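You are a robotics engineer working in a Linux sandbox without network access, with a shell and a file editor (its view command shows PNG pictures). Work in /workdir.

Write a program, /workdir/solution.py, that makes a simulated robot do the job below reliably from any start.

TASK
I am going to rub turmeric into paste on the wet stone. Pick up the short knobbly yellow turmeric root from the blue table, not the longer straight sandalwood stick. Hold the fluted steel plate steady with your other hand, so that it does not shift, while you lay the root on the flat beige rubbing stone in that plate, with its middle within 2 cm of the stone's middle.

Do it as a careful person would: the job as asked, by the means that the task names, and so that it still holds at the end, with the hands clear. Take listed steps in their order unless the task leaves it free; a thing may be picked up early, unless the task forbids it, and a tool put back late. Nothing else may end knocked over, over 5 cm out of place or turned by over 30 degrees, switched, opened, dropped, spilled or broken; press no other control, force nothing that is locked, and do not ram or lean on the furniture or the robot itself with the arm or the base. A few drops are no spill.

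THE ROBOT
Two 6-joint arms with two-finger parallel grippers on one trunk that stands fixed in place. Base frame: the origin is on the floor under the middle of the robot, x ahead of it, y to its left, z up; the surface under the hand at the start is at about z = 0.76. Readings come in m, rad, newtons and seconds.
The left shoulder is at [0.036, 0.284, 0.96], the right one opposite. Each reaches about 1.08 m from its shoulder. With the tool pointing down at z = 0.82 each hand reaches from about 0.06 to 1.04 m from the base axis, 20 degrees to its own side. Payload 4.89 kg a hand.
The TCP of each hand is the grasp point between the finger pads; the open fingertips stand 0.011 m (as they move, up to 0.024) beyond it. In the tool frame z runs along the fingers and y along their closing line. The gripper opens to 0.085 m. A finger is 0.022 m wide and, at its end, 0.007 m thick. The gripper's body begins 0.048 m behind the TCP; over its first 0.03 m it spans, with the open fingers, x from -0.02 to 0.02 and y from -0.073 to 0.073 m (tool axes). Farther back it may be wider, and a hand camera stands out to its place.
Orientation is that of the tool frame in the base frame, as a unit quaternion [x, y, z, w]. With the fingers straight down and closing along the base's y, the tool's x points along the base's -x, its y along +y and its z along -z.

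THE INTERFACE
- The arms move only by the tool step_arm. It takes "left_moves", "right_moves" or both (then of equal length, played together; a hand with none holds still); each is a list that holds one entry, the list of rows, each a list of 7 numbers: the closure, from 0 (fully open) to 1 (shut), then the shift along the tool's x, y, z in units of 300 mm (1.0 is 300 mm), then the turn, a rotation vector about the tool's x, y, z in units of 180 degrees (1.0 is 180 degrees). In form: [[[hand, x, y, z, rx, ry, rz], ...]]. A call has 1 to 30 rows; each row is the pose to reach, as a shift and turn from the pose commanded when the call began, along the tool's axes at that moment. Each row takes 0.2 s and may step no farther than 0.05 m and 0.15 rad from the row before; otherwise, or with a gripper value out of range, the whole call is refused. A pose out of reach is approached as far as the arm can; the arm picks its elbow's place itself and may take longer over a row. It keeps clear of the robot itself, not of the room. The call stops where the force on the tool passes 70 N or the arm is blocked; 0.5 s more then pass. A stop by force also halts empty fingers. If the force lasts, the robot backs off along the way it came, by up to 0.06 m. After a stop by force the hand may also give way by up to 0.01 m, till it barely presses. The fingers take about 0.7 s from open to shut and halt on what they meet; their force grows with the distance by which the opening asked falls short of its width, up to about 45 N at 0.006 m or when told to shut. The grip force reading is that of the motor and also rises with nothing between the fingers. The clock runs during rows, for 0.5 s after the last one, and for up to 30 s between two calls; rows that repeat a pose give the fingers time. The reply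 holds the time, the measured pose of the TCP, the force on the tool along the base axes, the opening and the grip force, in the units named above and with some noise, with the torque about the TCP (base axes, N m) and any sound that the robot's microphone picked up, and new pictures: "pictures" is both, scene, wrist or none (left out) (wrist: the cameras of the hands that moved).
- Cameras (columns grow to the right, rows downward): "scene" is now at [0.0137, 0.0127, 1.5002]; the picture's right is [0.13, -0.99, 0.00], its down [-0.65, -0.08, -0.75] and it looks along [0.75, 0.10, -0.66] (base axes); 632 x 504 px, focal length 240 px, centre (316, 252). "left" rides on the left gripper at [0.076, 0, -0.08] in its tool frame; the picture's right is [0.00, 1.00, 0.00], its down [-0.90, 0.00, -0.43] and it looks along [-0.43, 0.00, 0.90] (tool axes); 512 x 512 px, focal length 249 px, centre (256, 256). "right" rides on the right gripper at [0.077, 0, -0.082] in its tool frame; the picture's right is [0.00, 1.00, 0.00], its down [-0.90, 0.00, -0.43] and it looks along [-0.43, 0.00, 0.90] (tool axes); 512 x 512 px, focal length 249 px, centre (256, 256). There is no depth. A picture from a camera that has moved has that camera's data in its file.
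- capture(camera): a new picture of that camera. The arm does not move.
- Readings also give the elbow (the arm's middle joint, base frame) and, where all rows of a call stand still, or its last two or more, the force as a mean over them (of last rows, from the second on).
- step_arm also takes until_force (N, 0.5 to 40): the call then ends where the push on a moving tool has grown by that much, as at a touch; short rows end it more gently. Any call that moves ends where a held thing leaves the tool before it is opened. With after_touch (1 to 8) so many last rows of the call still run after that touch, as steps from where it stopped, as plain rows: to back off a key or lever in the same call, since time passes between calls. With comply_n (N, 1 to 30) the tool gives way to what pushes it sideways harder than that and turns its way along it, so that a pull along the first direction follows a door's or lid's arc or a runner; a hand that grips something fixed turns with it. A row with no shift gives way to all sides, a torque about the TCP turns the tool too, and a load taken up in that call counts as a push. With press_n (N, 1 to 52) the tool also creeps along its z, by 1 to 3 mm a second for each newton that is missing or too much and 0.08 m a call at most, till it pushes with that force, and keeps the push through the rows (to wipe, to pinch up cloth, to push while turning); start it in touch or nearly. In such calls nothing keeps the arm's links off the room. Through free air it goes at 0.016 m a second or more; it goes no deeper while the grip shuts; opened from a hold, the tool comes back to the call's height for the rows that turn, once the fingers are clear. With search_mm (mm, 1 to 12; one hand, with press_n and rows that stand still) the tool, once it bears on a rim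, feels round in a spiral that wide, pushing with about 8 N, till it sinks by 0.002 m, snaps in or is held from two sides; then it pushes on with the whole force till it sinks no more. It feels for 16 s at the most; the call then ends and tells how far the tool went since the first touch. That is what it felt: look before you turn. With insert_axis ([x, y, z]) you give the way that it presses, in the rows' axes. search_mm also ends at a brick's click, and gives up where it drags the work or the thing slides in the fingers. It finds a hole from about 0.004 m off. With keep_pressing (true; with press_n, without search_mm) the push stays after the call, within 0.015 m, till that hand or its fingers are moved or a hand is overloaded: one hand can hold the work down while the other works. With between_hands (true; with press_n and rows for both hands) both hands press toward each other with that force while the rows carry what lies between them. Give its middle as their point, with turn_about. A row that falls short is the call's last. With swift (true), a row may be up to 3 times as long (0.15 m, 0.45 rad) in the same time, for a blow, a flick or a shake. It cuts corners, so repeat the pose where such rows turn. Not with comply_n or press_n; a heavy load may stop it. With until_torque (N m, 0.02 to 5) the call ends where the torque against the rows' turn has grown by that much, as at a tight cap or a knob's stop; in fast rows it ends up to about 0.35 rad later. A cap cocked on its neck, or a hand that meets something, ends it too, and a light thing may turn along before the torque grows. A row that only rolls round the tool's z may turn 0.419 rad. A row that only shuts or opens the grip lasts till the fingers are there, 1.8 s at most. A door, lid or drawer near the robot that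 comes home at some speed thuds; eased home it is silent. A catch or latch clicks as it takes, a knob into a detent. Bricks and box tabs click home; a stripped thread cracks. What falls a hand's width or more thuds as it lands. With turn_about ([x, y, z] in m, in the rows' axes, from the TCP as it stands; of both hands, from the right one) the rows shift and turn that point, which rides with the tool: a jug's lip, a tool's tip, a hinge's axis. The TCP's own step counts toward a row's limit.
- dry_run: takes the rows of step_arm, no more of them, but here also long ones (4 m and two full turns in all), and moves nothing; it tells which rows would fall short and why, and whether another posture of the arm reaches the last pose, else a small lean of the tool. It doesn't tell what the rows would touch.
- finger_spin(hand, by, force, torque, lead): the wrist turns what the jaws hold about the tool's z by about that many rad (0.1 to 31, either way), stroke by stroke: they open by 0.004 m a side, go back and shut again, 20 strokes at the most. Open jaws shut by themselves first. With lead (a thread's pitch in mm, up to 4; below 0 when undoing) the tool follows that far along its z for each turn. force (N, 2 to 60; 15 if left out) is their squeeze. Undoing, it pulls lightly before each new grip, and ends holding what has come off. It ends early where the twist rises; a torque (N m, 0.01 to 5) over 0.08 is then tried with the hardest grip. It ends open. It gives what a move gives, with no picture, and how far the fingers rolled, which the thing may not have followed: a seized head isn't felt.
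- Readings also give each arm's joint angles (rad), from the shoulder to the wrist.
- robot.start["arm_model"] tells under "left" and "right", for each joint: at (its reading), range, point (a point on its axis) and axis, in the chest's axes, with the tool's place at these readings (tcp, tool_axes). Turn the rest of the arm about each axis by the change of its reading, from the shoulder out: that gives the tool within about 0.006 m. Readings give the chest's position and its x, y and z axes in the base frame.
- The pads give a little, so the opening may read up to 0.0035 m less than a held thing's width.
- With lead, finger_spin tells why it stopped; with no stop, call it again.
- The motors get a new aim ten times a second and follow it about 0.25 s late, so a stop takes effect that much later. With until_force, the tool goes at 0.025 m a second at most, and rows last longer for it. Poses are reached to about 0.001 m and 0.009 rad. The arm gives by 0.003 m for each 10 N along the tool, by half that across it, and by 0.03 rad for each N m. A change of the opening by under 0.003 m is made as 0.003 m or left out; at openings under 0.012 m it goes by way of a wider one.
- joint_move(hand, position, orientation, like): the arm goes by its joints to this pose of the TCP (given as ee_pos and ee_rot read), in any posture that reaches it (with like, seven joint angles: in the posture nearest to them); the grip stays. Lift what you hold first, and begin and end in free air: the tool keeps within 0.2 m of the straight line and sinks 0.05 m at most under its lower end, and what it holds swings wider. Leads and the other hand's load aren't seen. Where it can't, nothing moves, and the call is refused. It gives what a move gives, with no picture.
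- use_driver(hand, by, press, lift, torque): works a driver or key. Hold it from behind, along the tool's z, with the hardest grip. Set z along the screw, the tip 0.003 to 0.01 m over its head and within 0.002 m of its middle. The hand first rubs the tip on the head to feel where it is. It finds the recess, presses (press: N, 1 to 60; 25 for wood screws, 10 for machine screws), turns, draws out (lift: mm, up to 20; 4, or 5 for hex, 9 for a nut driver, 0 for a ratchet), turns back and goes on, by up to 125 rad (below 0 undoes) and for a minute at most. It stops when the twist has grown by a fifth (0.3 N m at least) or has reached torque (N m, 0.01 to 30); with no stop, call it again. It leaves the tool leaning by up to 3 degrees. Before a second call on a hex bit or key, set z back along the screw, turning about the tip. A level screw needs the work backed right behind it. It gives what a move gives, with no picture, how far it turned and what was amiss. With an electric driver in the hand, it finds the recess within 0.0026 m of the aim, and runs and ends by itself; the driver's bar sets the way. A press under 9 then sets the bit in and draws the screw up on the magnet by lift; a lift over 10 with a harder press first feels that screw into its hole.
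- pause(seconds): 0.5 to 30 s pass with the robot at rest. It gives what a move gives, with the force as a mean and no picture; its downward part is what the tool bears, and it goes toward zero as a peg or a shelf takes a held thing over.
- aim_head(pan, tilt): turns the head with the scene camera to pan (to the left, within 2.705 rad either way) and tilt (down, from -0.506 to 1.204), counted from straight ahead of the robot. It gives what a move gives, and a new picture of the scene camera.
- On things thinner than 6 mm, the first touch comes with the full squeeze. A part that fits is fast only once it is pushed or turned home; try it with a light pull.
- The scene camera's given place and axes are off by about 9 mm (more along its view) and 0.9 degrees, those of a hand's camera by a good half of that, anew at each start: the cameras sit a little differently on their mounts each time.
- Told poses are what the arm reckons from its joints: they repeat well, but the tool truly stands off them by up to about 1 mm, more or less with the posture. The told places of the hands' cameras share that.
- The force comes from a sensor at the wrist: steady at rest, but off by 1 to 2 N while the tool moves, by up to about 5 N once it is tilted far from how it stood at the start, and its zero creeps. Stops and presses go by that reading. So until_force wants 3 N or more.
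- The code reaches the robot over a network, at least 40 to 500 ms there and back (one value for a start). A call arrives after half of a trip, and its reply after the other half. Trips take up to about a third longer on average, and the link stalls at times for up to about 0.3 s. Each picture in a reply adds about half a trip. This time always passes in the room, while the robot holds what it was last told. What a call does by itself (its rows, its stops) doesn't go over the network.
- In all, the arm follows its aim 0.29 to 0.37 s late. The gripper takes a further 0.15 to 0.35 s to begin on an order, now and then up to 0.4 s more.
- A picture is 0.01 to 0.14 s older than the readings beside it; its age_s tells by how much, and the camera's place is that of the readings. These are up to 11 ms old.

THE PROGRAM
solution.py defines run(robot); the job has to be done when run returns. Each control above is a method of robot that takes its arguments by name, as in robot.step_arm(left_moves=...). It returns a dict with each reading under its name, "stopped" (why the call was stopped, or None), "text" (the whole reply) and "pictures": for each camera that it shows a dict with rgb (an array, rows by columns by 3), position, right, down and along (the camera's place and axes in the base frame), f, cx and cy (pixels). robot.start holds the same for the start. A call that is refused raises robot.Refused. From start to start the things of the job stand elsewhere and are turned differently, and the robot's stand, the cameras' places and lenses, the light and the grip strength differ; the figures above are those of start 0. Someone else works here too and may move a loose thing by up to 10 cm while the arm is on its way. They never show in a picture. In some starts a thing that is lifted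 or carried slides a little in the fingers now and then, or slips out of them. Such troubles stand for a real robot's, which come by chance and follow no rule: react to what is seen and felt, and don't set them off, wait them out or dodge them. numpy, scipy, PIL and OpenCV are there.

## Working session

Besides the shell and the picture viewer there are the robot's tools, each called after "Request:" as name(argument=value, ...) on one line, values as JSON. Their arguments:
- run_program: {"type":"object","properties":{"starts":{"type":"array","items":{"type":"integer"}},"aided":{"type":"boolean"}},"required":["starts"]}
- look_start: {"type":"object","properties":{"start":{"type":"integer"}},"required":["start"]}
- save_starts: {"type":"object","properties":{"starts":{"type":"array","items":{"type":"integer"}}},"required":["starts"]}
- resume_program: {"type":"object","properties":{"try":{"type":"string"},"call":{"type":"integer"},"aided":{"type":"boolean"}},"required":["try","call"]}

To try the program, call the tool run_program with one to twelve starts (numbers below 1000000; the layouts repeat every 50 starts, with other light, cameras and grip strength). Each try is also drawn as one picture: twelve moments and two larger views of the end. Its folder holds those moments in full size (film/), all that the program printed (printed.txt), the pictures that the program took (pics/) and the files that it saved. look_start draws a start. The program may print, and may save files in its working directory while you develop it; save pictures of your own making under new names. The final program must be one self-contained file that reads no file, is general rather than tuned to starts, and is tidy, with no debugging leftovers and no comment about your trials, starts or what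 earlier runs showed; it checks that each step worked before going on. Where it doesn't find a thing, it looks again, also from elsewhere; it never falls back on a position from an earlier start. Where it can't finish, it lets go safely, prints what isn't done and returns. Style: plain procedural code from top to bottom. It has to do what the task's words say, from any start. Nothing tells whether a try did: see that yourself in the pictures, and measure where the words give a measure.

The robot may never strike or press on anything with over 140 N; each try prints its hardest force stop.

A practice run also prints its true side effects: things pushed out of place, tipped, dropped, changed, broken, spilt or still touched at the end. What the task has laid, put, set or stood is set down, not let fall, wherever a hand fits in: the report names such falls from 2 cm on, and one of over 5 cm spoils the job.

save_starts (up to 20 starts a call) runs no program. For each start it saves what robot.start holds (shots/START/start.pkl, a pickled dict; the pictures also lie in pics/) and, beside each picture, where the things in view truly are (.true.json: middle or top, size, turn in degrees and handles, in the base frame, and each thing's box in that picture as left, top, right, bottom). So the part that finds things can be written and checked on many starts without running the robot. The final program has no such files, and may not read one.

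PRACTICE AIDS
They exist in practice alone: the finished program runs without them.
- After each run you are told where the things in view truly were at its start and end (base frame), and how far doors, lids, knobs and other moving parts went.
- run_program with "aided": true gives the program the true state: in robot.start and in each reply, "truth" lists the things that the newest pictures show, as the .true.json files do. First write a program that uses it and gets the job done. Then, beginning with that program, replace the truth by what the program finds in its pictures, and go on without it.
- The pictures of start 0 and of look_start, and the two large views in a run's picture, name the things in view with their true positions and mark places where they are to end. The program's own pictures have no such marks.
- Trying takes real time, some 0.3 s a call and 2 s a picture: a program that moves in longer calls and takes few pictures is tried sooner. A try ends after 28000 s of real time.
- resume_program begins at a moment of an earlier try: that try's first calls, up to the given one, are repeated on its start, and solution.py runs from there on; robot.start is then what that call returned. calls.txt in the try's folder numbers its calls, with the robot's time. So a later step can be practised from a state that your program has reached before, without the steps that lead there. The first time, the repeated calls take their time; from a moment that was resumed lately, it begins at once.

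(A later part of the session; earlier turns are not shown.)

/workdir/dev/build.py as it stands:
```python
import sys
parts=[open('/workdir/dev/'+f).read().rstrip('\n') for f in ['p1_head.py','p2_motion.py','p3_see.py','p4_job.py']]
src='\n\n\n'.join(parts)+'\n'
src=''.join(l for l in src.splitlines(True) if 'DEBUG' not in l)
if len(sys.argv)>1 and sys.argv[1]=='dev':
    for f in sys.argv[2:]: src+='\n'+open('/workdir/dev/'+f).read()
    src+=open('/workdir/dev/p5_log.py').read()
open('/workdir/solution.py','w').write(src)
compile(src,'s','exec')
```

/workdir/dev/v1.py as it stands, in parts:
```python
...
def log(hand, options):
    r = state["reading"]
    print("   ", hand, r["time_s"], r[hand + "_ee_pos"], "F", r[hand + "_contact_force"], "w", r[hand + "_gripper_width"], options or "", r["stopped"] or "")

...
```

Request:
run_program(starts=[41,42,43,44,45,46,47,48,49])

```text
start 41: the program ran to its end; ended at 82 s after 45 calls; force stops 0; side effects: none; picture: runs/022_start41/film.png
truly, at the start (base frame, m): turmeric root middle [0.73, -0.064, 0.767], turned -90.0 degrees; fluted steel plate middle [0.925, -0.051, 0.771], turned -90.0 degrees; rubbing stone top [0.918, -0.059, 0.775], turned -90.0 degrees; almond middle [0.845, 0.164, 0.764], turned -50.0 degrees; almond middle [0.88, 0.228, 0.768], turned 105.0 degrees; almond middle [0.85, 0.311, 0.764], turned 30.0 degrees; wide steel bowl middle [0.895, 0.225, 0.776], turned -90.0 degrees; almond middle [0.895, 0.211, 0.768], turned -70.0 degrees; small steel bowl middle [0.895, -0.305, 0.775], turned -90.0 degrees; almond middle [0.898, 0.241, 0.768], turned 80.0 degrees; face-pack spatula middle [0.895, -0.386, 0.764], turned 7.0 degrees; almond middle [0.915, 0.224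, 0.768], turned -85.0 degrees; left table drawer middle [0.727, 0.265, 0.645], slid to 0.0 (shut 0.0, open 0.3); right table drawer middle [0.727, -0.365, 0.645], slid to 0.0 (shut 0.0, open 0.3); teaspoon middle [0.905, -0.435, 0.767], turned -4.0 degrees; nutmeg middle [0.92, 0.37, 0.769], turned -70.0 degrees
truly, at the end (base frame, m): turmeric root middle [0.922, -0.057, 0.782], turned -145.0 degrees; fluted steel plate middle [0.925, -0.051, 0.771], turned -90.0 degrees; rubbing stone top [0.917, -0.059, 0.775], turned -90.0 degrees; hand mirror middle [0.89, 0.55, 0.766], turned -82.0 degrees; right table drawer middle [0.727, -0.365, 0.645], slid to 0.0 (shut 0.0, open 0.3); sponge middle [0.91, -0.68, 0.776]; face-pack spatula middle [0.895, -0.386, 0.764], turned 7.0 degrees; lid middle [0.95, -0.52, 0.8], turned -90.0 degrees; teaspoon middle [0.905, -0.435, 0.767], turned -4.0 degrees
truly, parts that move: left table drawer slides from 0 (shut) to 300 (open) mm: 0 at the start, 0 to 0 on the way, 0 at the end; right table drawer slides from 0 (shut) to 300 (open) mm: 0 at the start, 0 to 0 on the way, 0 at the end; dial turns from 0 (shut) to 355 (open) degrees: 0 at the start, 0 to 0 on the way, 0 at the end
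The root lies 1 mm from the stone's middle.
Done: the turmeric root lies on the stone.

start 42: the program ran to its end; ended at 77 s after 45 calls; force stops 0; side effects: none; picture: runs/022_start42/film.png
truly, at the start (base frame, m): turmeric root middle [0.638, -0.043, 0.767], turned -90.0 degrees; fluted steel plate middle [0.975, -0.101, 0.771], turned -90.0 degrees; rubbing stone top [0.968, -0.109, 0.775], turned -90.0 degrees; almond middle [0.9, 0.261, 0.764], turned 30.0 degrees; left table drawer middle [0.777, 0.215, 0.645], slid to 0.0 (shut 0.0, open 0.3); almond middle [0.895, 0.114, 0.764], turned -50.0 degrees; wide steel bowl middle [0.945, 0.175, 0.776], turned -90.0 degrees; almond middle [0.948, 0.191, 0.768], turned 80.0 degrees; almond middle [0.945, 0.161, 0.768], turned -70.0 degrees; almond middle [0.965, 0.174, 0.768], turned -85.0 degrees; right table drawer middle [0.777, -0.415, 0.645], slid to 0.0 (shut 0.0, open 0.3); nutmeg middle [0.97, 0.32, 0.769], turned -70.0 degrees; small steel bowl middle [0.945, -0.355, 0.775], turned -90.0 degrees
truly, at the end (base frame, m): fluted steel plate middle [0.976, -0.101, 0.771], turned -90.0 degrees; rubbing stone top [0.968, -0.109, 0.775], turned -90.0 degrees; right table drawer middle [0.777, -0.415, 0.645], slid to 0.0 (shut 0.0, open 0.3)
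truly, parts that move: left table drawer slides from 0 (shut) to 300 (open) mm: 0 at the start, 0 to 0 on the way, 0 at the end; right table drawer slides from 0 (shut) to 300 (open) mm: 0 at the start, 0 to 0 on the way, 0 at the end; dial turns from 0 (shut) to 355 (open) degrees: 0 at the start, 0 to 0 on the way, 0 at the end
The root lies 1 mm from the stone's middle.
Done: the turmeric root lies on the stone.

start 43: the program ran to its end; ended at 85 s after 45 calls; force stops 0; side effects: none; picture: runs/022_start43/film.png
truly, at the start (base frame, m): turmeric root middle [0.719, -0.152, 0.767], turned -90.0 degrees; fluted steel plate middle [1.025, -0.151, 0.771], turned -90.0 degrees; rubbing stone top [1.018, -0.159, 0.775], turned -90.0 degrees; right table drawer middle [0.827, -0.465, 0.645], slid to 0.0 (shut 0.0, open 0.3); face-pack spatula middle [0.995, -0.486, 0.764], turned 7.0 degrees; small steel bowl middle [0.995, -0.405, 0.775], turned -90.0 degrees; teaspoon middle [1.005, -0.535, 0.767], turned -4.0 degrees
truly, at the end (base frame, m): turmeric root middle [1.022, -0.156, 0.782], turned -153.0 degrees; fluted steel plate middle [1.024, -0.151, 0.771], turned -90.0 degrees; rubbing stone top [1.016, -0.158, 0.775], turned -90.0 degrees; right table drawer middle [0.827, -0.465, 0.645], slid to 0.0 (shut 0.0, open 0.3)
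truly, parts that move: right table drawer slides from 0 (shut) to 300 (open) mm: 0 at the start, 0 to 0 on the way, 0 at the end; left table drawer slides from 0 (shut) to 300 (open) mm: 0 at the start, 0 to 0 on the way, 0 at the end; dial turns from 0 (shut) to 355 (open) degrees: 0 at the start, 0 to 0 on the way, 0 at the end
The root lies 1 mm from the stone's middle.
Done: the turmeric root lies on the stone.

start 44: the program ran to its end; ended at 93 s after 45 calls; force stops 0; side effects: none; picture: runs/022_start44/film.png
truly, at the start (base frame, m): turmeric root middle [0.773, 0.26, 0.767], turned -90.0 degrees; fluted steel plate middle [0.975, -0.101, 0.771], turned -90.0 degrees; rubbing stone top [0.968, -0.109, 0.775], turned -90.0 degrees; small steel bowl middle [0.945, -0.355, 0.775], turned -90.0 degrees; rubbing stone middle [0.975, -0.108, 0.769], turned -90.0 degrees
truly, at the end (base frame, m): fluted steel plate middle [0.975, -0.102, 0.771], turned -90.0 degrees; rubbing stone top [0.967, -0.109, 0.775], turned -90.0 degrees; right table drawer middle [0.777, -0.415, 0.645], slid to 0.0 (shut 0.0, open 0.3)
truly, parts that move: left table drawer slides from 0 (shut) to 300 (open) mm: 0 at the start, 0 to 0 on the way, 0 at the end; right table drawer slides from 0 (shut) to 300 (open) mm: 0 at the start, 0 to 0 on the way, 0 at the end; dial turns from 0 (shut) to 355 (open) degrees: 0 at the start, 0 to 0 on the way, 0 at the end
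The root lies 2 mm from the stone's middle.
Done: the turmeric root lies on the stone.

start 45: the program ran to its end; ended at 81 s after 46 calls; force stops 0; side effects: none; picture: runs/022_start45/film.png
truly, at the start (base frame, m): turmeric root middle [0.644, 0.094, 0.767], turned -90.0 degrees; fluted steel plate middle [0.975, -0.051, 0.771], turned -90.0 degrees; rubbing stone top [0.968, -0.059, 0.775], turned -90.0 degrees; almond middle [0.9, 0.311, 0.764], turned 30.0 degrees; almond middle [0.93, 0.228, 0.768], turned 105.0 degrees; nutmeg middle [0.97, 0.37, 0.769], turned -70.0 degrees; almond middle [0.948, 0.241, 0.768], turned 80.0 degrees; wide steel bowl middle [0.945, 0.225, 0.776], turned -90.0 degrees; almond middle [0.895, 0.164, 0.764], turned -50.0 degrees; hand mirror middle [0.94, 0.55, 0.766], turned -82.0 degrees; almond middle [0.965, 0.224, 0.768], turned -85.0 degrees; left table drawer middle [0.777, 0.265, 0.645], slid to 0.0 (shut 0.0, open 0.3); right table drawer middle [0.777, -0.365, 0.645], slid to 0.0 (shut 0.0, open 0.3); small steel bowl middle [0.945, -0.305, 0.775], turned -90.0 degrees; sandalwood stick middle [1.04, 0.315, 0.768], turned 10.0 degrees
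truly, at the end (base frame, m): turmeric root middle [0.972, -0.057, 0.782], turned -147.0 degrees; fluted steel plate middle [0.975, -0.052, 0.771], turned -91.0 degrees; rubbing stone top [0.967, -0.059, 0.775], turned -91.0 degrees; right table drawer middle [0.777, -0.365, 0.645], slid to 0.0 (shut 0.0, open 0.3)
truly, parts that move: left table drawer slides from 0 (shut) to 300 (open) mm: 0 at the start, 0 to 0 on the way, 0 at the end; right table drawer slides from 0 (shut) to 300 (open) mm: 0 at the start, 0 to 0 on the way, 0 at the end; dial turns from 0 (shut) to 355 (open) degrees: 0 at the start, 0 to 0 on the way, 0 at the end
The root lies 1 mm from the stone's middle.
Done: the turmeric root lies on the stone.

start 46: the program ran to its end; ended at 75 s after 45 calls; force stops 0; side effects: none; picture: runs/022_start46/film.png
truly, at the start (base frame, m): turmeric root middle [0.63, 0.127, 0.767], turned -90.0 degrees; fluted steel plate middle [0.975, -0.051, 0.771], turned -90.0 degrees; rubbing stone top [0.968, -0.059, 0.775], turned -90.0 degrees; small steel bowl middle [0.945, -0.305, 0.775], turned -90.0 degrees; face-pack spatula middle [0.945, -0.386, 0.764], turned 7.0 degrees; right table drawer middle [0.777, -0.365, 0.645], slid to 0.0 (shut 0.0, open 0.3); teaspoon middle [0.955, -0.435, 0.767], turned -4.0 degrees; left table drawer middle [0.777, 0.265, 0.645], slid to 0.0 (shut 0.0, open 0.3); lid middle [1.0, -0.52, 0.8], turned -90.0 degrees; almond middle [0.9, 0.311, 0.764], turned 30.0 degrees; little glass jar middle [1.0, -0.52, 0.781], turned -90.0 degrees; almond middle [0.895, 0.164, 0.764], turned -50.0 degrees; rubbing stone middle [0.975, -0.058, 0.769], turned -90.0 degrees
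truly, at the end (base frame, m): fluted steel plate middle [0.976, -0.052, 0.771], turned -90.0 degrees; rubbing stone top [0.968, -0.059, 0.775], turned -90.0 degrees; right table drawer middle [0.777, -0.365, 0.645], slid to 0.0 (shut 0.0, open 0.3)
truly, parts that move: right table drawer slides from 0 (shut) to 300 (open) mm: 0 at the start, 0 to 0 on the way, 0 at the end; left table drawer slides from 0 (shut) to 300 (open) mm: 0 at the start, 0 to 0 on the way, 0 at the end; dial turns from 0 (shut) to 355 (open) degrees: 0 at the start, 0 to 0 on the way, 0 at the end
The root lies 2 mm from the stone's middle.
Done: the turmeric root lies on the stone.

start 47: the program ran to its end; ended at 78 s after 45 calls; force stops 0; side effects: none; picture: runs/022_start47/film.png
truly, at the start (base frame, m): turmeric root middle [0.71, 0.246, 0.767], turned -90.0 degrees; fluted steel plate middle [0.925, -0.101, 0.771], turned -90.0 degrees; rubbing stone top [0.918, -0.109, 0.775], turned -90.0 degrees; almond middle [0.85, 0.261, 0.764], turned 30.0 degrees; almond middle [0.845, 0.114, 0.764], turned -50.0 degrees; almond middle [0.88, 0.178, 0.768], turned 105.0 degrees; wide steel bowl middle [0.895, 0.175, 0.776], turned -90.0 degrees; almond middle [0.898, 0.191, 0.768], turned 80.0 degrees; almond middle [0.895, 0.161, 0.768], turned -70.0 degrees; small steel bowl middle [0.895, -0.355, 0.775], turned -90.0 degrees; almond middle [0.915, 0.174, 0.768], turned -85.0 degrees; nutmeg middle [0.92, 0.32, 0.769], turned -70.0 degrees; left table drawer middle [0.727, 0.215, 0.645], slid to 0.0 (shut 0.0, open 0.3); face-pack spatula middle [0.895, -0.436, 0.764], turned 7.0 degrees; right table drawer middle [0.727, -0.415, 0.645], slid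 to 0.0 (shut 0.0, open 0.3); hand mirror middle [0.89, 0.5, 0.766], turned -82.0 degrees
truly, at the end (base frame, m): turmeric root middle [0.923, -0.108, 0.782], turned -149.0 degrees; fluted steel plate middle [0.924, -0.101, 0.771], turned -90.0 degrees; rubbing stone top [0.916, -0.108, 0.775], turned -90.0 degrees; right table drawer middle [0.727, -0.415, 0.645], slid to 0.0 (shut 0.0, open 0.3); hand mirror middle [0.89, 0.5, 0.766], turned -82.0 degrees; face-pack spatula middle [0.895, -0.436, 0.764], turned 7.0 degrees; lid middle [0.95, -0.57, 0.8], turned -90.0 degrees; teaspoon middle [0.905, -0.485, 0.767], turned -4.0 degrees; small steel bowl middle [0.895, -0.355, 0.775], turned -90.0 degrees
truly, parts that move: left table drawer slides from 0 (shut) to 300 (open) mm: 0 at the start, 0 to 0 on the way, 0 at the end; right table drawer slides from 0 (shut) to 300 (open) mm: 0 at the start, 0 to 0 on the way, 0 at the end; dial turns from 0 (shut) to 355 (open) degrees: 0 at the start, 0 to 0 on the way, 0 at the end
The root lies 2 mm from the stone's middle.
Done: the turmeric root lies on the stone.

start 48: the program ran to its end; ended at 85 s after 45 calls; force stops 0; side effects: none; picture: runs/022_start48/film.png
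truly, at the start (base frame, m): turmeric root middle [0.632, 0.204, 0.767], turned -90.0 degrees; fluted steel plate middle [0.925, -0.101, 0.771], turned -90.0 degrees; rubbing stone top [0.918, -0.109, 0.775], turned -90.0 degrees; almond middle [0.85, 0.261, 0.764], turned 30.0 degrees; nutmeg middle [0.92, 0.32, 0.769], turned -70.0 degrees; hand mirror middle [0.89, 0.5, 0.766], turned -82.0 degrees; small steel bowl middle [0.895, -0.355, 0.775], turned -90.0 degrees; right table drawer middle [0.727, -0.415, 0.645], slid to 0.0 (shut 0.0, open 0.3); almond middle [0.88, 0.178, 0.768], turned 105.0 degrees; wide steel bowl middle [0.895, 0.175, 0.776], turned -90.0 degrees; face-pack spatula middle [0.895, -0.436, 0.764], turned 7.0 degrees; almond middle [0.895, 0.161, 0.768], turned -70.0 degrees; almond middle [0.845, 0.114, 0.764], turned -50.0 degrees; sandalwood stick middle [0.99, 0.265, 0.768], turned 10.0 degrees; left table drawer middle [0.727, 0.215, 0.645], slid to 0.0 (shut 0.0, open 0.3); teaspoon middle [0.905, -0.485, 0.767], turned -4.0 degrees
truly, at the end (base frame, m): turmeric root middle [0.923, -0.107, 0.782], turned -147.0 degrees; fluted steel plate middle [0.925, -0.101, 0.771], turned -90.0 degrees; rubbing stone top [0.917, -0.109, 0.775], turned -90.0 degrees; right table drawer middle [0.727, -0.415, 0.645], slid to 0.0 (shut 0.0, open 0.3); hand mirror middle [0.89, 0.5, 0.766], turned -82.0 degrees; face-pack spatula middle [0.895, -0.436, 0.764], turned 7.0 degrees; lid middle [0.95, -0.57, 0.8], turned -90.0 degrees; teaspoon middle [0.905, -0.485, 0.767], turned -4.0 degrees; small steel bowl middle [0.895, -0.355, 0.775], turned -90.0 degrees
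truly, parts that move: right table drawer slides from 0 (shut) to 300 (open) mm: 0 at the start, 0 to 0 on the way, 0 at the end; left table drawer slides from 0 (shut) to 300 (open) mm: 0 at the start, 0 to 0 on the way, 0 at the end; dial turns from 0 (shut) to 355 (open) degrees: 0 at the start, 0 to 0 on the way, 0 at the end
The root lies 1 mm from the stone's middle.
Done: the turmeric root lies on the stone.

start 49: the program ran to its end; ended at 96 s after 46 calls; force stops 0; side effects: none; picture: runs/022_start49/film.png
truly, at the start (base frame, m): turmeric root middle [0.745, -0.073, 0.767], turned -90.0 degrees; fluted steel plate middle [0.975, -0.151, 0.771], turned -90.0 degrees; rubbing stone top [0.968, -0.159, 0.775], turned -90.0 degrees; almond middle [0.9, 0.211, 0.764], turned 30.0 degrees; almond middle [0.895, 0.064, 0.764], turned -50.0 degrees; almond middle [0.93, 0.128, 0.768], turned 105.0 degrees; left table drawer middle [0.777, 0.165, 0.645], slid to 0.0 (shut 0.0, open 0.3); wide steel bowl middle [0.945, 0.125, 0.776], turned -90.0 degrees; almond middle [0.945, 0.111, 0.768], turned -70.0 degrees; almond middle [0.948, 0.141, 0.768], turned 80.0 degrees; almond middle [0.965, 0.124, 0.768], turned -85.0 degrees; nutmeg middle [0.97, 0.27, 0.769], turned -70.0 degrees
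truly, at the end (base frame, m): turmeric root middle [0.972, -0.157, 0.782], turned -152.0 degrees; fluted steel plate middle [0.974, -0.151, 0.771], turned -91.0 degrees; rubbing stone top [0.966, -0.159, 0.775], turned -91.0 degrees; right table drawer middle [0.777, -0.465, 0.645], slid to 0.0 (shut 0.0, open 0.3)
truly, parts that move: left table drawer slides from 0 (shut) to 300 (open) mm: 0 at the start, 0 to 0 on the way, 0 at the end; right table drawer slides from 0 (shut) to 300 (open) mm: 0 at the start, 0 to 0 on the way, 0 at the end; dial turns from 0 (shut) to 355 (open) degrees: 0 at the start, 0 to 0 on the way, 0 at the end
The root lies 1 mm from the stone's middle.
Done: the turmeric root lies on the stone.
```

```bash
cd /workdir && cp solution.py dev/solution_v3.py && cut -c1-220 runs/021_start39/calls.txt | sed -n 10,46p; cat dev/griptest.py | head -50; python dev/build.py dev
```

```text
10 16.7 s capture
11 19.7 s step_arm
12 19.8 s capture
13 21.6 s step_arm
14 21.7 s capture
15 23.7 s step_arm
16 26.1 s step_arm
17 27.0 s step_arm
18 29.2 s step_arm
19 30.7 s step_arm
20 32.9 s step_arm
21 34.2 s step_arm
22 39.4 s step_arm
23 43.8 s step_arm
24 43.9 s capture
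25 45.5 s step_arm
26 45.5 s capture
27 47.9 s step_arm
28 49.9 s step_arm
29 51.8 s step_arm
30 53.7 s step_arm
31 56.7 s step_arm
32 56.8 s capture
33 58.7 s step_arm
34 58.8 s capture
35 60.4 s step_arm
36 62.6 s step_arm
37 64.5 s step_arm
38 65.9 s step_arm
39 68.0 s step_arm
40 68.1 s capture
41 70.1 s step_arm
42 72.1 s step_arm
43 73.4 s step_arm
44 77.8 s step_arm
45 81.9 s step_arm
46 83.0 s aim_head
def run(robot):
    def go(w,n=4,dz=0.0):
        r=robot.step_arm(right_moves=[[[1-w/0.085,dz*(i+1)/n*0.42/0.3,0,-dz*(i+1)/n*0.906/0.3,0,0,0] for i in range(n)]])
        print(w,r['time_s'],r['right_gripper_width'],r['right_finger_force'],r['right_ee_pos'],r['right_contact_force'],r['stopped'])
    for w in WIDTHS: go(w)
    go(w,4,0.03)
    go(w,10)
    print([t for t in robot.capture(camera='right')['truth'] if 'turm' in t['name']])
```

Request:
run_program(starts=[39], aided=true)

```text
start 39: the program ran to its end; ended at 84 s after 46 calls; force stops 0; side effects: none; picture: runs/023_start39/film.png
truly, at the start (base frame, m): turmeric root middle [0.775, 0.204, 0.767], turned -90.0 degrees; fluted steel plate middle [0.975, -0.151, 0.771], turned -90.0 degrees; rubbing stone top [0.968, -0.159, 0.775], turned -90.0 degrees; almond middle [0.9, 0.211, 0.764], turned 30.0 degrees; hand mirror middle [0.94, 0.45, 0.766], turned -82.0 degrees; nutmeg middle [0.97, 0.27, 0.769], turned -70.0 degrees; almond middle [0.948, 0.141, 0.768], turned 80.0 degrees; wide steel bowl middle [0.945, 0.125, 0.776], turned -90.0 degrees; almond middle [0.895, 0.064, 0.764], turned -50.0 degrees; left table drawer middle [0.777, 0.165, 0.645], slid to 0.0 (shut 0.0, open 0.3)
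truly, at the end (base frame, m): fluted steel plate middle [0.976, -0.152, 0.771], turned -90.0 degrees; rubbing stone top [0.968, -0.159, 0.775], turned -90.0 degrees; right table drawer middle [0.777, -0.465, 0.645], slid to 0.0 (shut 0.0, open 0.3)
truly, parts that move: left table drawer slides from 0 (shut) to 300 (open) mm: 0 at the start, 0 to 0 on the way, 0 at the end; right table drawer slides from 0 (shut) to 300 (open) mm: 0 at the start, 0 to 0 on the way, 0 at the end; dial turns from 0 (shut) to 355 (open) degrees: 0 at the start, 0 to 0 on the way, 0 at the end
The root lies 2 mm from the stone's middle.
Done: the turmeric root lies on the stone.
calls 46 time 83.5
```

```bash
cd /workdir && grep -E "grip_root|carry|set_down|pick_up" runs/023_start39/log.txt | cut -c1-150; python - <<'E'
import glob,re
seqs=[]
for f in sorted(glob.glob('runs/0[12][0-9]*/log.txt')):
    if f<'runs/013': continue
    cur=[]
    for l in open(f):
        if 'set_jaws<grip_root' in l:
            g=re.search(r' w (\S+) (\S+)',l); cur.append((round(float(g[1])*1000,1),float(g[2])))
        elif cur: seqs.append((cur[-1][1],f[5:-8],cur)); cur=[]
seqs.sort(reverse=True)
print(len(seqs))
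for s in seqs[:14]+seqs[-5:]: print(s)
print(sorted(s[0] for s in seqs))
E
cat > solution.py <<'E'
def run(robot):
    r = robot.start
    print(r["time_s"], r["right_ee_pos"], r["right_contact_force"], r["right_gripper_width"], r["right_finger_force"], r["stopped"])
    print(r["text"][:600])
E
```

```text
15 23.7 right pick_up<w<attempt [0.7748, 0.2024, 0.7934] F [-0.1, -0.2, -0.3] w 0.0403 0.0 
16 26.2 right feel_down<pick_up<w [0.7752, 0.2024, 0.7852] F [-0.3, -0.2, -0.2] w 0.0403 0.0 stopped in row 10 (right hand): the force on the tool cha
17 27.2 right rise<pick_up<w [0.7752, 0.2023, 0.7877] F [-0.1, 0.4, -0.7] w 0.0403 0.2 
18 29.3 right set_jaws<grip_root<pick_up [0.775, 0.2025, 0.7878] F [-0.1, 0.4, -0.9] w 0.0175 0.0 
19 30.8 right set_jaws<grip_root<pick_up [0.775, 0.2025, 0.7879] F [0.0, 0.9, -0.8] w 0.0144 0.1 
20 32.4 right set_jaws<grip_root<pick_up [0.775, 0.2025, 0.7879] F [0.0, 0.5, -0.9] w 0.0137 10.1 
21 33.7 right rise<pick_up<w [0.7748, 0.2016, 0.8258] F [-0.2, 0.5, -2.0] w 0.0137 10.6 
       pick_up -> True
22 38.8 right carry<lay_on_stone<w [0.7965, -0.3272, 0.8277] F [1.1, 0.4, -0.5] w 0.0137 6.9 
23 40.8 right set_jaws<grip_root<carry [0.7966, -0.3269, 0.8277] F [0.9, 0.4, -0.7] w 0.0132 17.0 
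31 57.9 right carry<locate_stone<lay_on_stone [0.8714, -0.2088, 0.8268] F [0.0, 1.2, -0.3] w 0.0127 18.4 
33 59.8 right carry<lay_on_stone<w [0.9725, -0.1566, 0.8265] F [0.7, 0.5, -1.4] w 0.0127 18.7 
35 61.5 right set_down<lay_on_stone<w [0.9735, -0.1578, 0.8099] F [0.0, 0.8, 0.1] w 0.0127 18.7 
36 63.5 right feel_down<set_down<lay_on_stone [0.9735, -0.1577, 0.8051] F [1.1, 0.6, 0.8] w 0.0127 19.1 stopped in row 7 (right hand): the force on th
37 65.7 right set_jaws<set_down<lay_on_stone [0.9735, -0.1578, 0.8051] F [0.2, 0.6, -0.2] w 0.0403 0.1 
38 67.0 right rise<set_down<lay_on_stone [0.9734, -0.1575, 0.8449] F [0.7, 0.1, -1.1] w 0.0403 0.1 
70
(17.4, '017_start208', [(17.2, 0.0), (14.4, 0.5), (14.0, 6.7), (13.6, 17.4)])
(17.0, '023_start39', [(13.2, 17.0)])
(16.8, '018_start251', [(17.2, 0.1), (14.4, 0.0), (14.0, 6.1), (13.6, 16.8)])
(16.8, '014_start9', [(18.2, 0.1), (14.9, 0.2), (13.5, 6.9), (13.5, 16.8)])
(16.7, '018_start256', [(12.7, 16.7)])
(16.6, '017_start208', [(17.2, 0.2), (14.4, 0.0), (13.6, 5.6), (13.2, 16.6)])
(15.9, '019_start61', [(17.2, 0.0), (14.5, 0.1), (14.1, 5.3), (13.7, 15.9)])
(15.6, '018_start259', [(17.2, 0.1), (14.4, 0.1), (13.6, 6.6), (13.6, 15.6)])
(15.5, '019_start257', [(17.3, 0.1), (14.5, 0.1), (13.6, 5.3), (13.6, 15.5)])
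(15.2, '014_start7', [(17.3, 0.1), (14.4, 0.4), (14.0, 6.4), (13.7, 15.2)])
(15.1, '019_start56', [(17.2, 0.0), (14.5, 0.3), (14.1, 5.7), (13.7, 15.1)])
(15.0, '018_start257', [(17.7, 0.1), (14.7, 0.1), (14.0, 5.3), (13.6, 15.0)])
(14.3, '018_start255', [(13.5, 14.3)])
(13.9, '017_start262', [(17.2, 0.1), (14.5, 0.0), (13.9, 5.6), (13.6, 13.9)])
(0.1, '017_start208', [(6.0, 0.1)])
(0.0, '019_start61', [(5.3, 0.0)])
(0.0, '018_start259', [(17.2, 0.0), (14.4, 0.0), (11.2, 0.0), (7.6, 0.1), (5.6, 0.0)])
(0.0, '017_start205', [(8.5, 0.0), (4.7, 0.0)])
(0.0, '014_start3', [(7.6, 0.1), (4.9, 0.0)])
[0.0, 0.0, 0.0, 0.0, 0.1, 5.2, 5.6, 6.3, 6.6, 7.0, 7.0, 7.2, 7.2, 7.2, 7.3, 7.4, 7.5, 7.7, 8.0, 8.1, 8.1, 8.3, 8.5, 8.5, 8.7, 8.8, 8.9, 9.0, 9.0, 9.0, 9.1, 9.2, 9.2, 9.2, 9.3, 9.4, 9.9, 10.1, 10.2, 10.5, 10.5, 10.6, 11.0, 11.1, 11.3, 11.4, 11.6, 11.7, 11.7, 11.8, 12.4, 12.5, 12.5, 12.9, 13.2, 13.9, 13.9, 14.3, 15.0, 15.1, 15.2, 15.5, 15.6, 15.9, 16.6, 16.7, 16.8, 16.8, 17.0, 17.4]
```

Request:
resume_program(try="runs/021_start39", call=20)

```text
start 39: the program ran to its end; ended at 33 s after 0 calls; force stops 0; side effects: turmeric is still touched; picture: runs/024_start39/film.png
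truly, at the start (base frame, m): turmeric root middle [0.775, 0.204, 0.767], turned -90.0 degrees; fluted steel plate middle [0.975, -0.151, 0.771], turned -90.0 degrees; rubbing stone top [0.968, -0.159, 0.775], turned -90.0 degrees; almond middle [0.9, 0.211, 0.764], turned 30.0 degrees; hand mirror middle [0.94, 0.45, 0.766], turned -82.0 degrees; nutmeg middle [0.97, 0.27, 0.769], turned -70.0 degrees; almond middle [0.948, 0.141, 0.768], turned 80.0 degrees; wide steel bowl middle [0.945, 0.125, 0.776], turned -90.0 degrees; almond middle [0.895, 0.064, 0.764], turned -50.0 degrees; left table drawer middle [0.777, 0.165, 0.645], slid to 0.0 (shut 0.0, open 0.3)
truly, at the end (base frame, m): turmeric root middle [0.775, 0.204, 0.767], turned -90.0 degrees; fluted steel plate middle [0.975, -0.151, 0.771], turned -90.0 degrees; rubbing stone top [0.968, -0.159, 0.775], turned -90.0 degrees; almond middle [0.9, 0.211, 0.764], turned 30.0 degrees; left table drawer middle [0.777, 0.165, 0.645], slid to 0.0 (shut 0.0, open 0.3); almond middle [0.895, 0.064, 0.764], turned -50.0 degrees; wide steel bowl middle [0.945, 0.125, 0.776], turned -90.0 degrees; nutmeg middle [0.97, 0.27, 0.769], turned -70.0 degrees; sandalwood stick middle [1.04, 0.215, 0.768], turned 10.0 degrees; hand mirror middle [0.94, 0.45, 0.766], turned -82.0 degrees; kitchen scale tare button middle [1.118, 0.389, 0.779], slid to -0.0 (shut 0.0, open 0.002); rubbing stone middle [0.975, -0.158, 0.769], turned -90.0 degrees; rose water bottle middle [1.21, 0.21, 0.821], turned -58.0 degrees
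truly, parts that move: left table drawer slides from 0 (shut) to 300 (open) mm: 0 at the start, 0 to 0 on the way, 0 at the end; right table drawer slides from 0 (shut) to 300 (open) mm: 0 at the start, 0 to 0 on the way, 0 at the end; kitchen scale tare button slides from 0 (shut) to 2 (open) mm: -0 at the start, -0 to -0 on the way, -0 at the end
32.9 [0.7757, 0.2022, 0.7887] [-0.4, 1.2, -1.2] 0.0139 7.4 None
time_s: 32.9
left_ee_pos: [0.5505, 0.5504, 0.9799]
left_ee_rot: [0.0, 1.0, 0.0, 0.0]
left_contact_force: [0.9, -0.5, 1.0]
left_mean force: [0.74, -0.7, 0.81]
left_wrist_torque: [0.06, 0.13, 0.01]
left_gripper_width: 0.0852
left_finger_force: 0.0
left_joint angles: [-0.527, 0.077, 0.0, 1.92, 1.997, 1.571, -0.527]
left_elbow: [0.092, 0.43, 1.3841]
right_ee_pos: [0.7757, 0.2022, 0.7887]
right_ee_rot: [0.692, 0.689, 0.153, -0.154]
right_contact_force: [-0.4, 1.2, -1.2]
right_mean force: [-0.45, 0.91, -1.55]
right_wrist_torque: [-0.13, -0.1, -0.02]
right_gripper_width: 0.0139
right_finger_force: 7.
```

```bash
cd /workdir && cat > solution.py <<'E'
def run(robot):
    r = robot.start
    print(r["time_s"], r["right_ee_pos"], r["right_contact_force"], r["right_gripper_width"], r["right_finger_force"], r["stopped"], "|", r["text"].splitlines()[-1][:200])
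E
```

```text
(no output)
```

Request:
resume_program(try="runs/021_start39", call=30)

```text
start 39: the program ran to its end; ended at 54 s after 0 calls; force stops 0; side effects: plate is still touched; turmeric is still touched; picture: runs/025_start39/film.png
truly, at the start (base frame, m): turmeric root middle [0.775, 0.204, 0.767], turned -90.0 degrees; fluted steel plate middle [0.975, -0.151, 0.771], turned -90.0 degrees; rubbing stone top [0.968, -0.159, 0.775], turned -90.0 degrees; almond middle [0.9, 0.211, 0.764], turned 30.0 degrees; hand mirror middle [0.94, 0.45, 0.766], turned -82.0 degrees; nutmeg middle [0.97, 0.27, 0.769], turned -70.0 degrees; almond middle [0.948, 0.141, 0.768], turned 80.0 degrees; wide steel bowl middle [0.945, 0.125, 0.776], turned -90.0 degrees; almond middle [0.895, 0.064, 0.764], turned -50.0 degrees; left table drawer middle [0.777, 0.165, 0.645], slid to 0.0 (shut 0.0, open 0.3)
truly, at the end (base frame, m): turmeric root middle [0.874, -0.208, 0.805], turned -153.0 degrees; fluted steel plate middle [0.976, -0.152, 0.771], turned -90.0 degrees; rubbing stone top [0.968, -0.159, 0.775], turned -90.0 degrees; rubbing stone middle [0.976, -0.158, 0.769], turned -90.0 degrees; wide steel bowl middle [0.945, 0.125, 0.776], turned -90.0 degrees; left table drawer middle [0.777, 0.165, 0.645], slid to 0.0 (shut 0.0, open 0.3); right table drawer middle [0.777, -0.465, 0.645], slid to 0.0 (shut 0.0, open 0.3); sandalwood stick middle [1.04, 0.215, 0.768], turned 10.0 degrees; glass bowl middle [1.177, -0.415, 0.788], turned -90.0 degrees; almond tin middle [1.29, 0.05, 0.79], turned -82.0 degrees; lid middle [1.29, 0.05, 0.816], turned -82.0 degrees; kitchen timer middle [1.315, -0.22, 0.777], turned -100.0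 degrees; dial middle [1.315, -0.22, 0.808], turned to 0.0 degrees (shut 0.0, open 355.0); rose water bottle middle [1.21, 0.21, 0.821], turned -58.0 degrees
truly, parts that move: left table drawer slides from 0 (shut) to 300 (open) mm: 0 at the start, 0 to 0 on the way, 0 at the end; right table drawer slides from 0 (shut) to 300 (open) mm: 0 at the start, 0 to 0 on the way, 0 at the end; dial turns from 0 (shut) to 355 (open) degrees: 0 at the start, 0 to 0 on the way, 0 at the end
53.8 [0.8726, -0.2083, 0.827] [0.8, 0.0, -0.9] 0.0137 6.4 None | head pan, tilt: [-0.002, 0.721]
```

Request:
resume_program(try="runs/021_start39", call=31)

```text
start 39: the program ran to its end; ended at 57 s after 0 calls; force stops 0; side effects: turmeric broken; plate is still touched; turmeric is still touched; picture: runs/026_start39/film.png
truly, at the start (base frame, m): turmeric root middle [0.775, 0.204, 0.767], turned -90.0 degrees; fluted steel plate middle [0.975, -0.151, 0.771], turned -90.0 degrees; rubbing stone top [0.968, -0.159, 0.775], turned -90.0 degrees; almond middle [0.9, 0.211, 0.764], turned 30.0 degrees; hand mirror middle [0.94, 0.45, 0.766], turned -82.0 degrees; nutmeg middle [0.97, 0.27, 0.769], turned -70.0 degrees; almond middle [0.948, 0.141, 0.768], turned 80.0 degrees; wide steel bowl middle [0.945, 0.125, 0.776], turned -90.0 degrees; almond middle [0.895, 0.064, 0.764], turned -50.0 degrees; left table drawer middle [0.777, 0.165, 0.645], slid to 0.0 (shut 0.0, open 0.3)
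truly, at the end (base frame, m): turmeric root middle [0.874, -0.208, 0.805], turned -153.0 degrees; fluted steel plate middle [0.976, -0.152, 0.771], turned -90.0 degrees; rubbing stone top [0.968, -0.159, 0.775], turned -90.0 degrees; rubbing stone middle [0.976, -0.159, 0.769], turned -90.0 degrees; wide steel bowl middle [0.945, 0.125, 0.776], turned -90.0 degrees; left table drawer middle [0.777, 0.165, 0.645], slid to 0.0 (shut 0.0, open 0.3); right table drawer middle [0.777, -0.465, 0.645], slid to 0.0 (shut 0.0, open 0.3); sandalwood stick middle [1.04, 0.215, 0.768], turned 10.0 degrees; glass bowl middle [1.177, -0.415, 0.788], turned -90.0 degrees; almond tin middle [1.29, 0.05, 0.79], turned -82.0 degrees; lid middle [1.29, 0.05, 0.816], turned -82.0 degrees; kitchen timer middle [1.315, -0.22, 0.777], turned -100.0 degrees; dial middle [1.315, -0.22, 0.808], turned to 0.0 degrees (shut 0.0, open 355.0); rose water bottle middle [1.21, 0.21, 0.821], turned -58.0 degrees
truly, parts that move: left table drawer slides from 0 (shut) to 300 (open) mm: 0 at the start, 0 to 0 on the way, 0 at the end; right table drawer slides from 0 (shut) to 300 (open) mm: 0 at the start, 0 to 0 on the way, 0 at the end; dial turns from 0 (shut) to 355 (open) degrees: 0 at the start, 0 to 0 on the way, 0 at the end
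56.8 [0.8724, -0.2087, 0.8268] [0.6, 0.2, -0.9] 0.0113 10.1 None | head pan, tilt: [-0.002, 0.721]
```

Request:
resume_program(try="runs/021_start39", call=36)

```text
start 39: the program ran to its end; ended at 62 s after 0 calls; force stops 0; side effects: turmeric broken; plate is still touched; turmeric is still touched; picture: runs/027_start39/film.png
truly, at the start (base frame, m): turmeric root middle [0.775, 0.204, 0.767], turned -90.0 degrees; fluted steel plate middle [0.975, -0.151, 0.771], turned -90.0 degrees; rubbing stone top [0.968, -0.159, 0.775], turned -90.0 degrees; almond middle [0.9, 0.211, 0.764], turned 30.0 degrees; hand mirror middle [0.94, 0.45, 0.766], turned -82.0 degrees; nutmeg middle [0.97, 0.27, 0.769], turned -70.0 degrees; almond middle [0.948, 0.141, 0.768], turned 80.0 degrees; wide steel bowl middle [0.945, 0.125, 0.776], turned -90.0 degrees; almond middle [0.895, 0.064, 0.764], turned -50.0 degrees; left table drawer middle [0.777, 0.165, 0.645], slid to 0.0 (shut 0.0, open 0.3)
truly, at the end (base frame, m): turmeric root middle [0.975, -0.158, 0.783], turned -151.0 degrees; fluted steel plate middle [0.976, -0.152, 0.771], turned -90.0 degrees; rubbing stone top [0.968, -0.159, 0.775], turned -90.0 degrees; rubbing stone middle [0.976, -0.159, 0.769], turned -90.0 degrees; wide steel bowl middle [0.945, 0.125, 0.776], turned -90.0 degrees; small steel bowl middle [0.945, -0.405, 0.775], turned -90.0 degrees; left table drawer middle [0.777, 0.165, 0.645], slid to 0.0 (shut 0.0, open 0.3); glass bowl middle [1.177, -0.415, 0.788], turned -90.0 degrees; dial middle [1.315, -0.22, 0.808], turned to 0.0 degrees (shut 0.0, open 355.0); kitchen timer middle [1.315, -0.22, 0.777], turned -100.0 degrees; sandalwood stick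 middle [1.04, 0.215, 0.768], turned 10.0 degrees; lid middle [1.29, 0.05, 0.816], turned -82.0 degrees; almond tin middle [1.29, 0.05, 0.79], turned -82.0 degrees; right table drawer middle [0.777, -0.465, 0.645], slid to 0.0 (shut 0.0, open 0.3); rose water bottle middle [1.21, 0.21, 0.821], turned -58.0 degrees
truly, parts that move: left table drawer slides from 0 (shut) to 300 (open) mm: 0 at the start, 0 to 0 on the way, 0 at the end; right table drawer slides from 0 (shut) to 300 (open) mm: 0 at the start, 0 to 0 on the way, 0 at the end; dial turns from 0 (shut) to 355 (open) degrees: 0 at the start, 0 to 0 on the way, 0 at the end
62.3 [0.9733, -0.1581, 0.8057] [0.5, -0.3, 0.3] 0.0108 9.1 stopped in row 6 (right hand): the force on the tool changed by as much as was asked; the commanded pose now lies on the row's line, as far along as the tool got | stopped in row 6 (right hand): the force on the tool changed by as much as was asked; the commanded pose now lies on the row's line, as far along as the tool got
```

```bash
cd /workdir && for d in runs/00[4-9]*; do echo "== $d"; grep -E "^WIDTHS" $d/solution.py; cut -c1-110 $d/printed.txt | head -12; done; python - <<'E'
import glob
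from PIL import Image
ims=[]
for d in ('021_start39','023_start39'):
    fs=sorted(glob.glob(f'runs/{d}/pics/*right.png'))[-3:]
    print(fs)
    ims+=[Image.open(f).convert('RGB').crop((176,300,336,460) if i<2 else (176,150,336,310)).resize((400,400),Image.LANCZOS) for i,f in enumerate(fs)]
s=Image.new('RGB',(1200,800))
for i,t in enumerate(ims): s.paste(t,(i%3*400,i//3*400))
s.save('viz/b39.png')
E
```

```text
== runs/004_start0
===  48 0.004 0.012
left t 4.4 pos [0.8583, -0.0342, 0.8757] err [-0.      0.0004 -0.0001] F [0.8, -0.3, -0.9] T [0.01, 0.0, -0.04
left t 6.0 pos [0.8706, -0.0421, 0.8122] err [-0.0006 -0.0002 -0.0002] F [0.1, -0.8, -0.5] T [0.06, -0.01, 0.0
left t 8.8 pos [0.8913, -0.0528, 0.7929] err [0.0007 0.0001 0.0006] F [0.7, -1.0, -1.7] T [0.03, -0.07, 0.04] 
     plate [0.975, -0.101, 0.771] -90.0 0 [0.76, 0.782] [0.968, -0.109, 0.775] None
left t 10.9 pos [0.8904, -0.053, 0.792] err [-0.0002 -0.0001 -0.0003] F [0.6, -0.7, -1.0] T [0.04, -0.04, 0.03
     plate [0.975, -0.101, 0.771] -90.0 0 [0.76, 0.782] [0.968, -0.109, 0.775] None
left t 12.9 pos [0.8904, -0.053, 0.792] err [-0.0002 -0.0001 -0.0003] F [0.8, -0.8, -0.9] T [0.05, 0.0, 0.03] 
     plate [0.975, -0.101, 0.771] -90.0 0 [0.76, 0.782] [0.968, -0.109, 0.775] None
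left t 14.9 pos [0.8911, -0.0525, 0.7928] err [0.0005 0.0004 0.0005] F [-0.2, -0.3, -2.3] T [0.06, -0.02, 0.04
     plate [0.976, -0.101, 0.771] -90.0 0 [0.76, 0.782] [0.968, -0.109, 0.775] None
left t 16.9 pos [0.8905, -0.0534, 0.7922] err [-0.0001 -0.0005 -0.0001] F [0.1, -0.9, -0.8] T [0.0, -0.1, 0.11
== runs/005_start0
    left 2.8 [0.5493, 0.5505, 0.9805] F [0.3, -0.8, 0.1] w 0.0851  
  look left calibrate root [0.662, 0.267, 0.767] -90.0 0 plate [0.975, -0.101, 0.771] -90.0 0
    right 6.2 [0.5501, -0.55, 0.98] F [0.7, 1.1, 0.4] w 0.0851  
  look right calibrate root [0.662, 0.267, 0.767] -90.0 0 plate [0.975, -0.101, 0.771] -90.0 0
  look scene survey root [0.662, 0.267, 0.767] -90.0 0 plate [0.975, -0.101, 0.771] -90.0 0
    right 13.9 [0.6065, -0.131, 0.9278] F [0.5, 0.1, 0.5] w 0.0851  
    right 18.6 [0.6621, 0.2646, 0.88] F [0.7, 0.1, 0.7] w 0.0851  
  look right root0.09 root [0.662, 0.267, 0.767] -90.0 0 plate [0.975, -0.101, 0.771] -90.0 0
    right 21.1 [0.6625, 0.2644, 0.8188] F [0.7, 0.2, 0.9] w 0.0403  
  look right root0.03 root [0.662, 0.267, 0.767] -90.0 0 plate [0.975, -0.101, 0.771] -90.0 0
    right 23.7 [0.6621, 0.2643, 0.794] F [0.5, 0.2, 0.8] w 0.0403 {'until_force': 5.0} 
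    right 26.3 [0.6616, 0.2646, 0.7852] F [1.3, 0.2, 1.9] w 0.0403 {'until_force': 4.0} stopped in row 8 (righ
== runs/006_start0
0.0104 44.7
== runs/007_start0
WIDTHS=[0.018,0.015,0.012]
0.018 29.9 0.0185 0.0 [0.6616, 0.2648, 0.7872] [1.2, 0.1, 1.0] None
0.015 31.7 0.0151 0.1 [0.6616, 0.2648, 0.7871] [0.9, -0.1, 0.7] None
0.012 33.5 0.0137 9.2 [0.6616, 0.2648, 0.7871] [1.1, 0.0, 0.9] None
0.012 35.3 0.0137 9.2 [0.6618, 0.2647, 0.817] [1.1, 0.2, 0.7] None
0.012 38.3 0.0137 9.2 [0.6617, 0.2647, 0.8169] [1.1, 0.1, 0.6] None
[{'name': 'turmeric root', 'centre': [0.661, 0.267, 0.796], 'size': [0.054, 0.015, 0.013], 'yaw': -90.0, 'tilt
== runs/008_start0
WIDTHS=[0.017,0.0135,0.010]
0.017 29.9 0.0171 0.0 [0.6616, 0.2648, 0.7872] [1.2, 0.1, 1.0] None
0.0135 31.7 0.014 2.9 [0.6616, 0.2648, 0.7871] [0.8, -0.1, 0.7] None
0.01 33.9 0.0137 20.0 [0.6616, 0.2648, 0.7871] [1.1, 0.0, 0.9] None
0.01 35.7 0.0137 20.0 [0.6617, 0.2647, 0.8172] [0.9, 0.1, 0.3] None
0.01 38.7 0.0137 20.0 [0.6617, 0.2647, 0.817] [1.1, 0.1, 0.2] None
[{'name': 'turmeric root', 'centre': [0.661, 0.267, 0.796], 'size': [0.054, 0.015, 0.013], 'yaw': -90.0, 'tilt
== runs/009_start0
WIDTHS=[0.018,0.0085]
0.018 29.9 0.0185 0.0 [0.6616, 0.2648, 0.7872] [1.2, 0.1, 1.0] None
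0.0085 32.1 0.0129 26.4 [0.6616, 0.2648, 0.7871] [1.3, 0.3, 1.0] None
0.0085 33.9 0.0129 25.7 [0.6616, 0.265, 0.8171] [0.8, 0.4, 0.3] None
0.0085 36.9 0.0129 26.2 [0.6616, 0.265, 0.817] [0.7, 0.3, 0.1] None
[{'name': 'turmeric root', 'centre': [0.662, 0.267, 0.796], 'size': [0.054, 0.015, 0.013], 'yaw': -90.0, 'tilt
['runs/021_start39/pics/040_right.png', 'runs/021_start39/pics/043_right.png', 'runs/021_start39/pics/050_right.png']
['runs/023_start39/pics/041_right.png', 'runs/023_start39/pics/043_right.png', 'runs/023_start39/pics/051_right.png']
```

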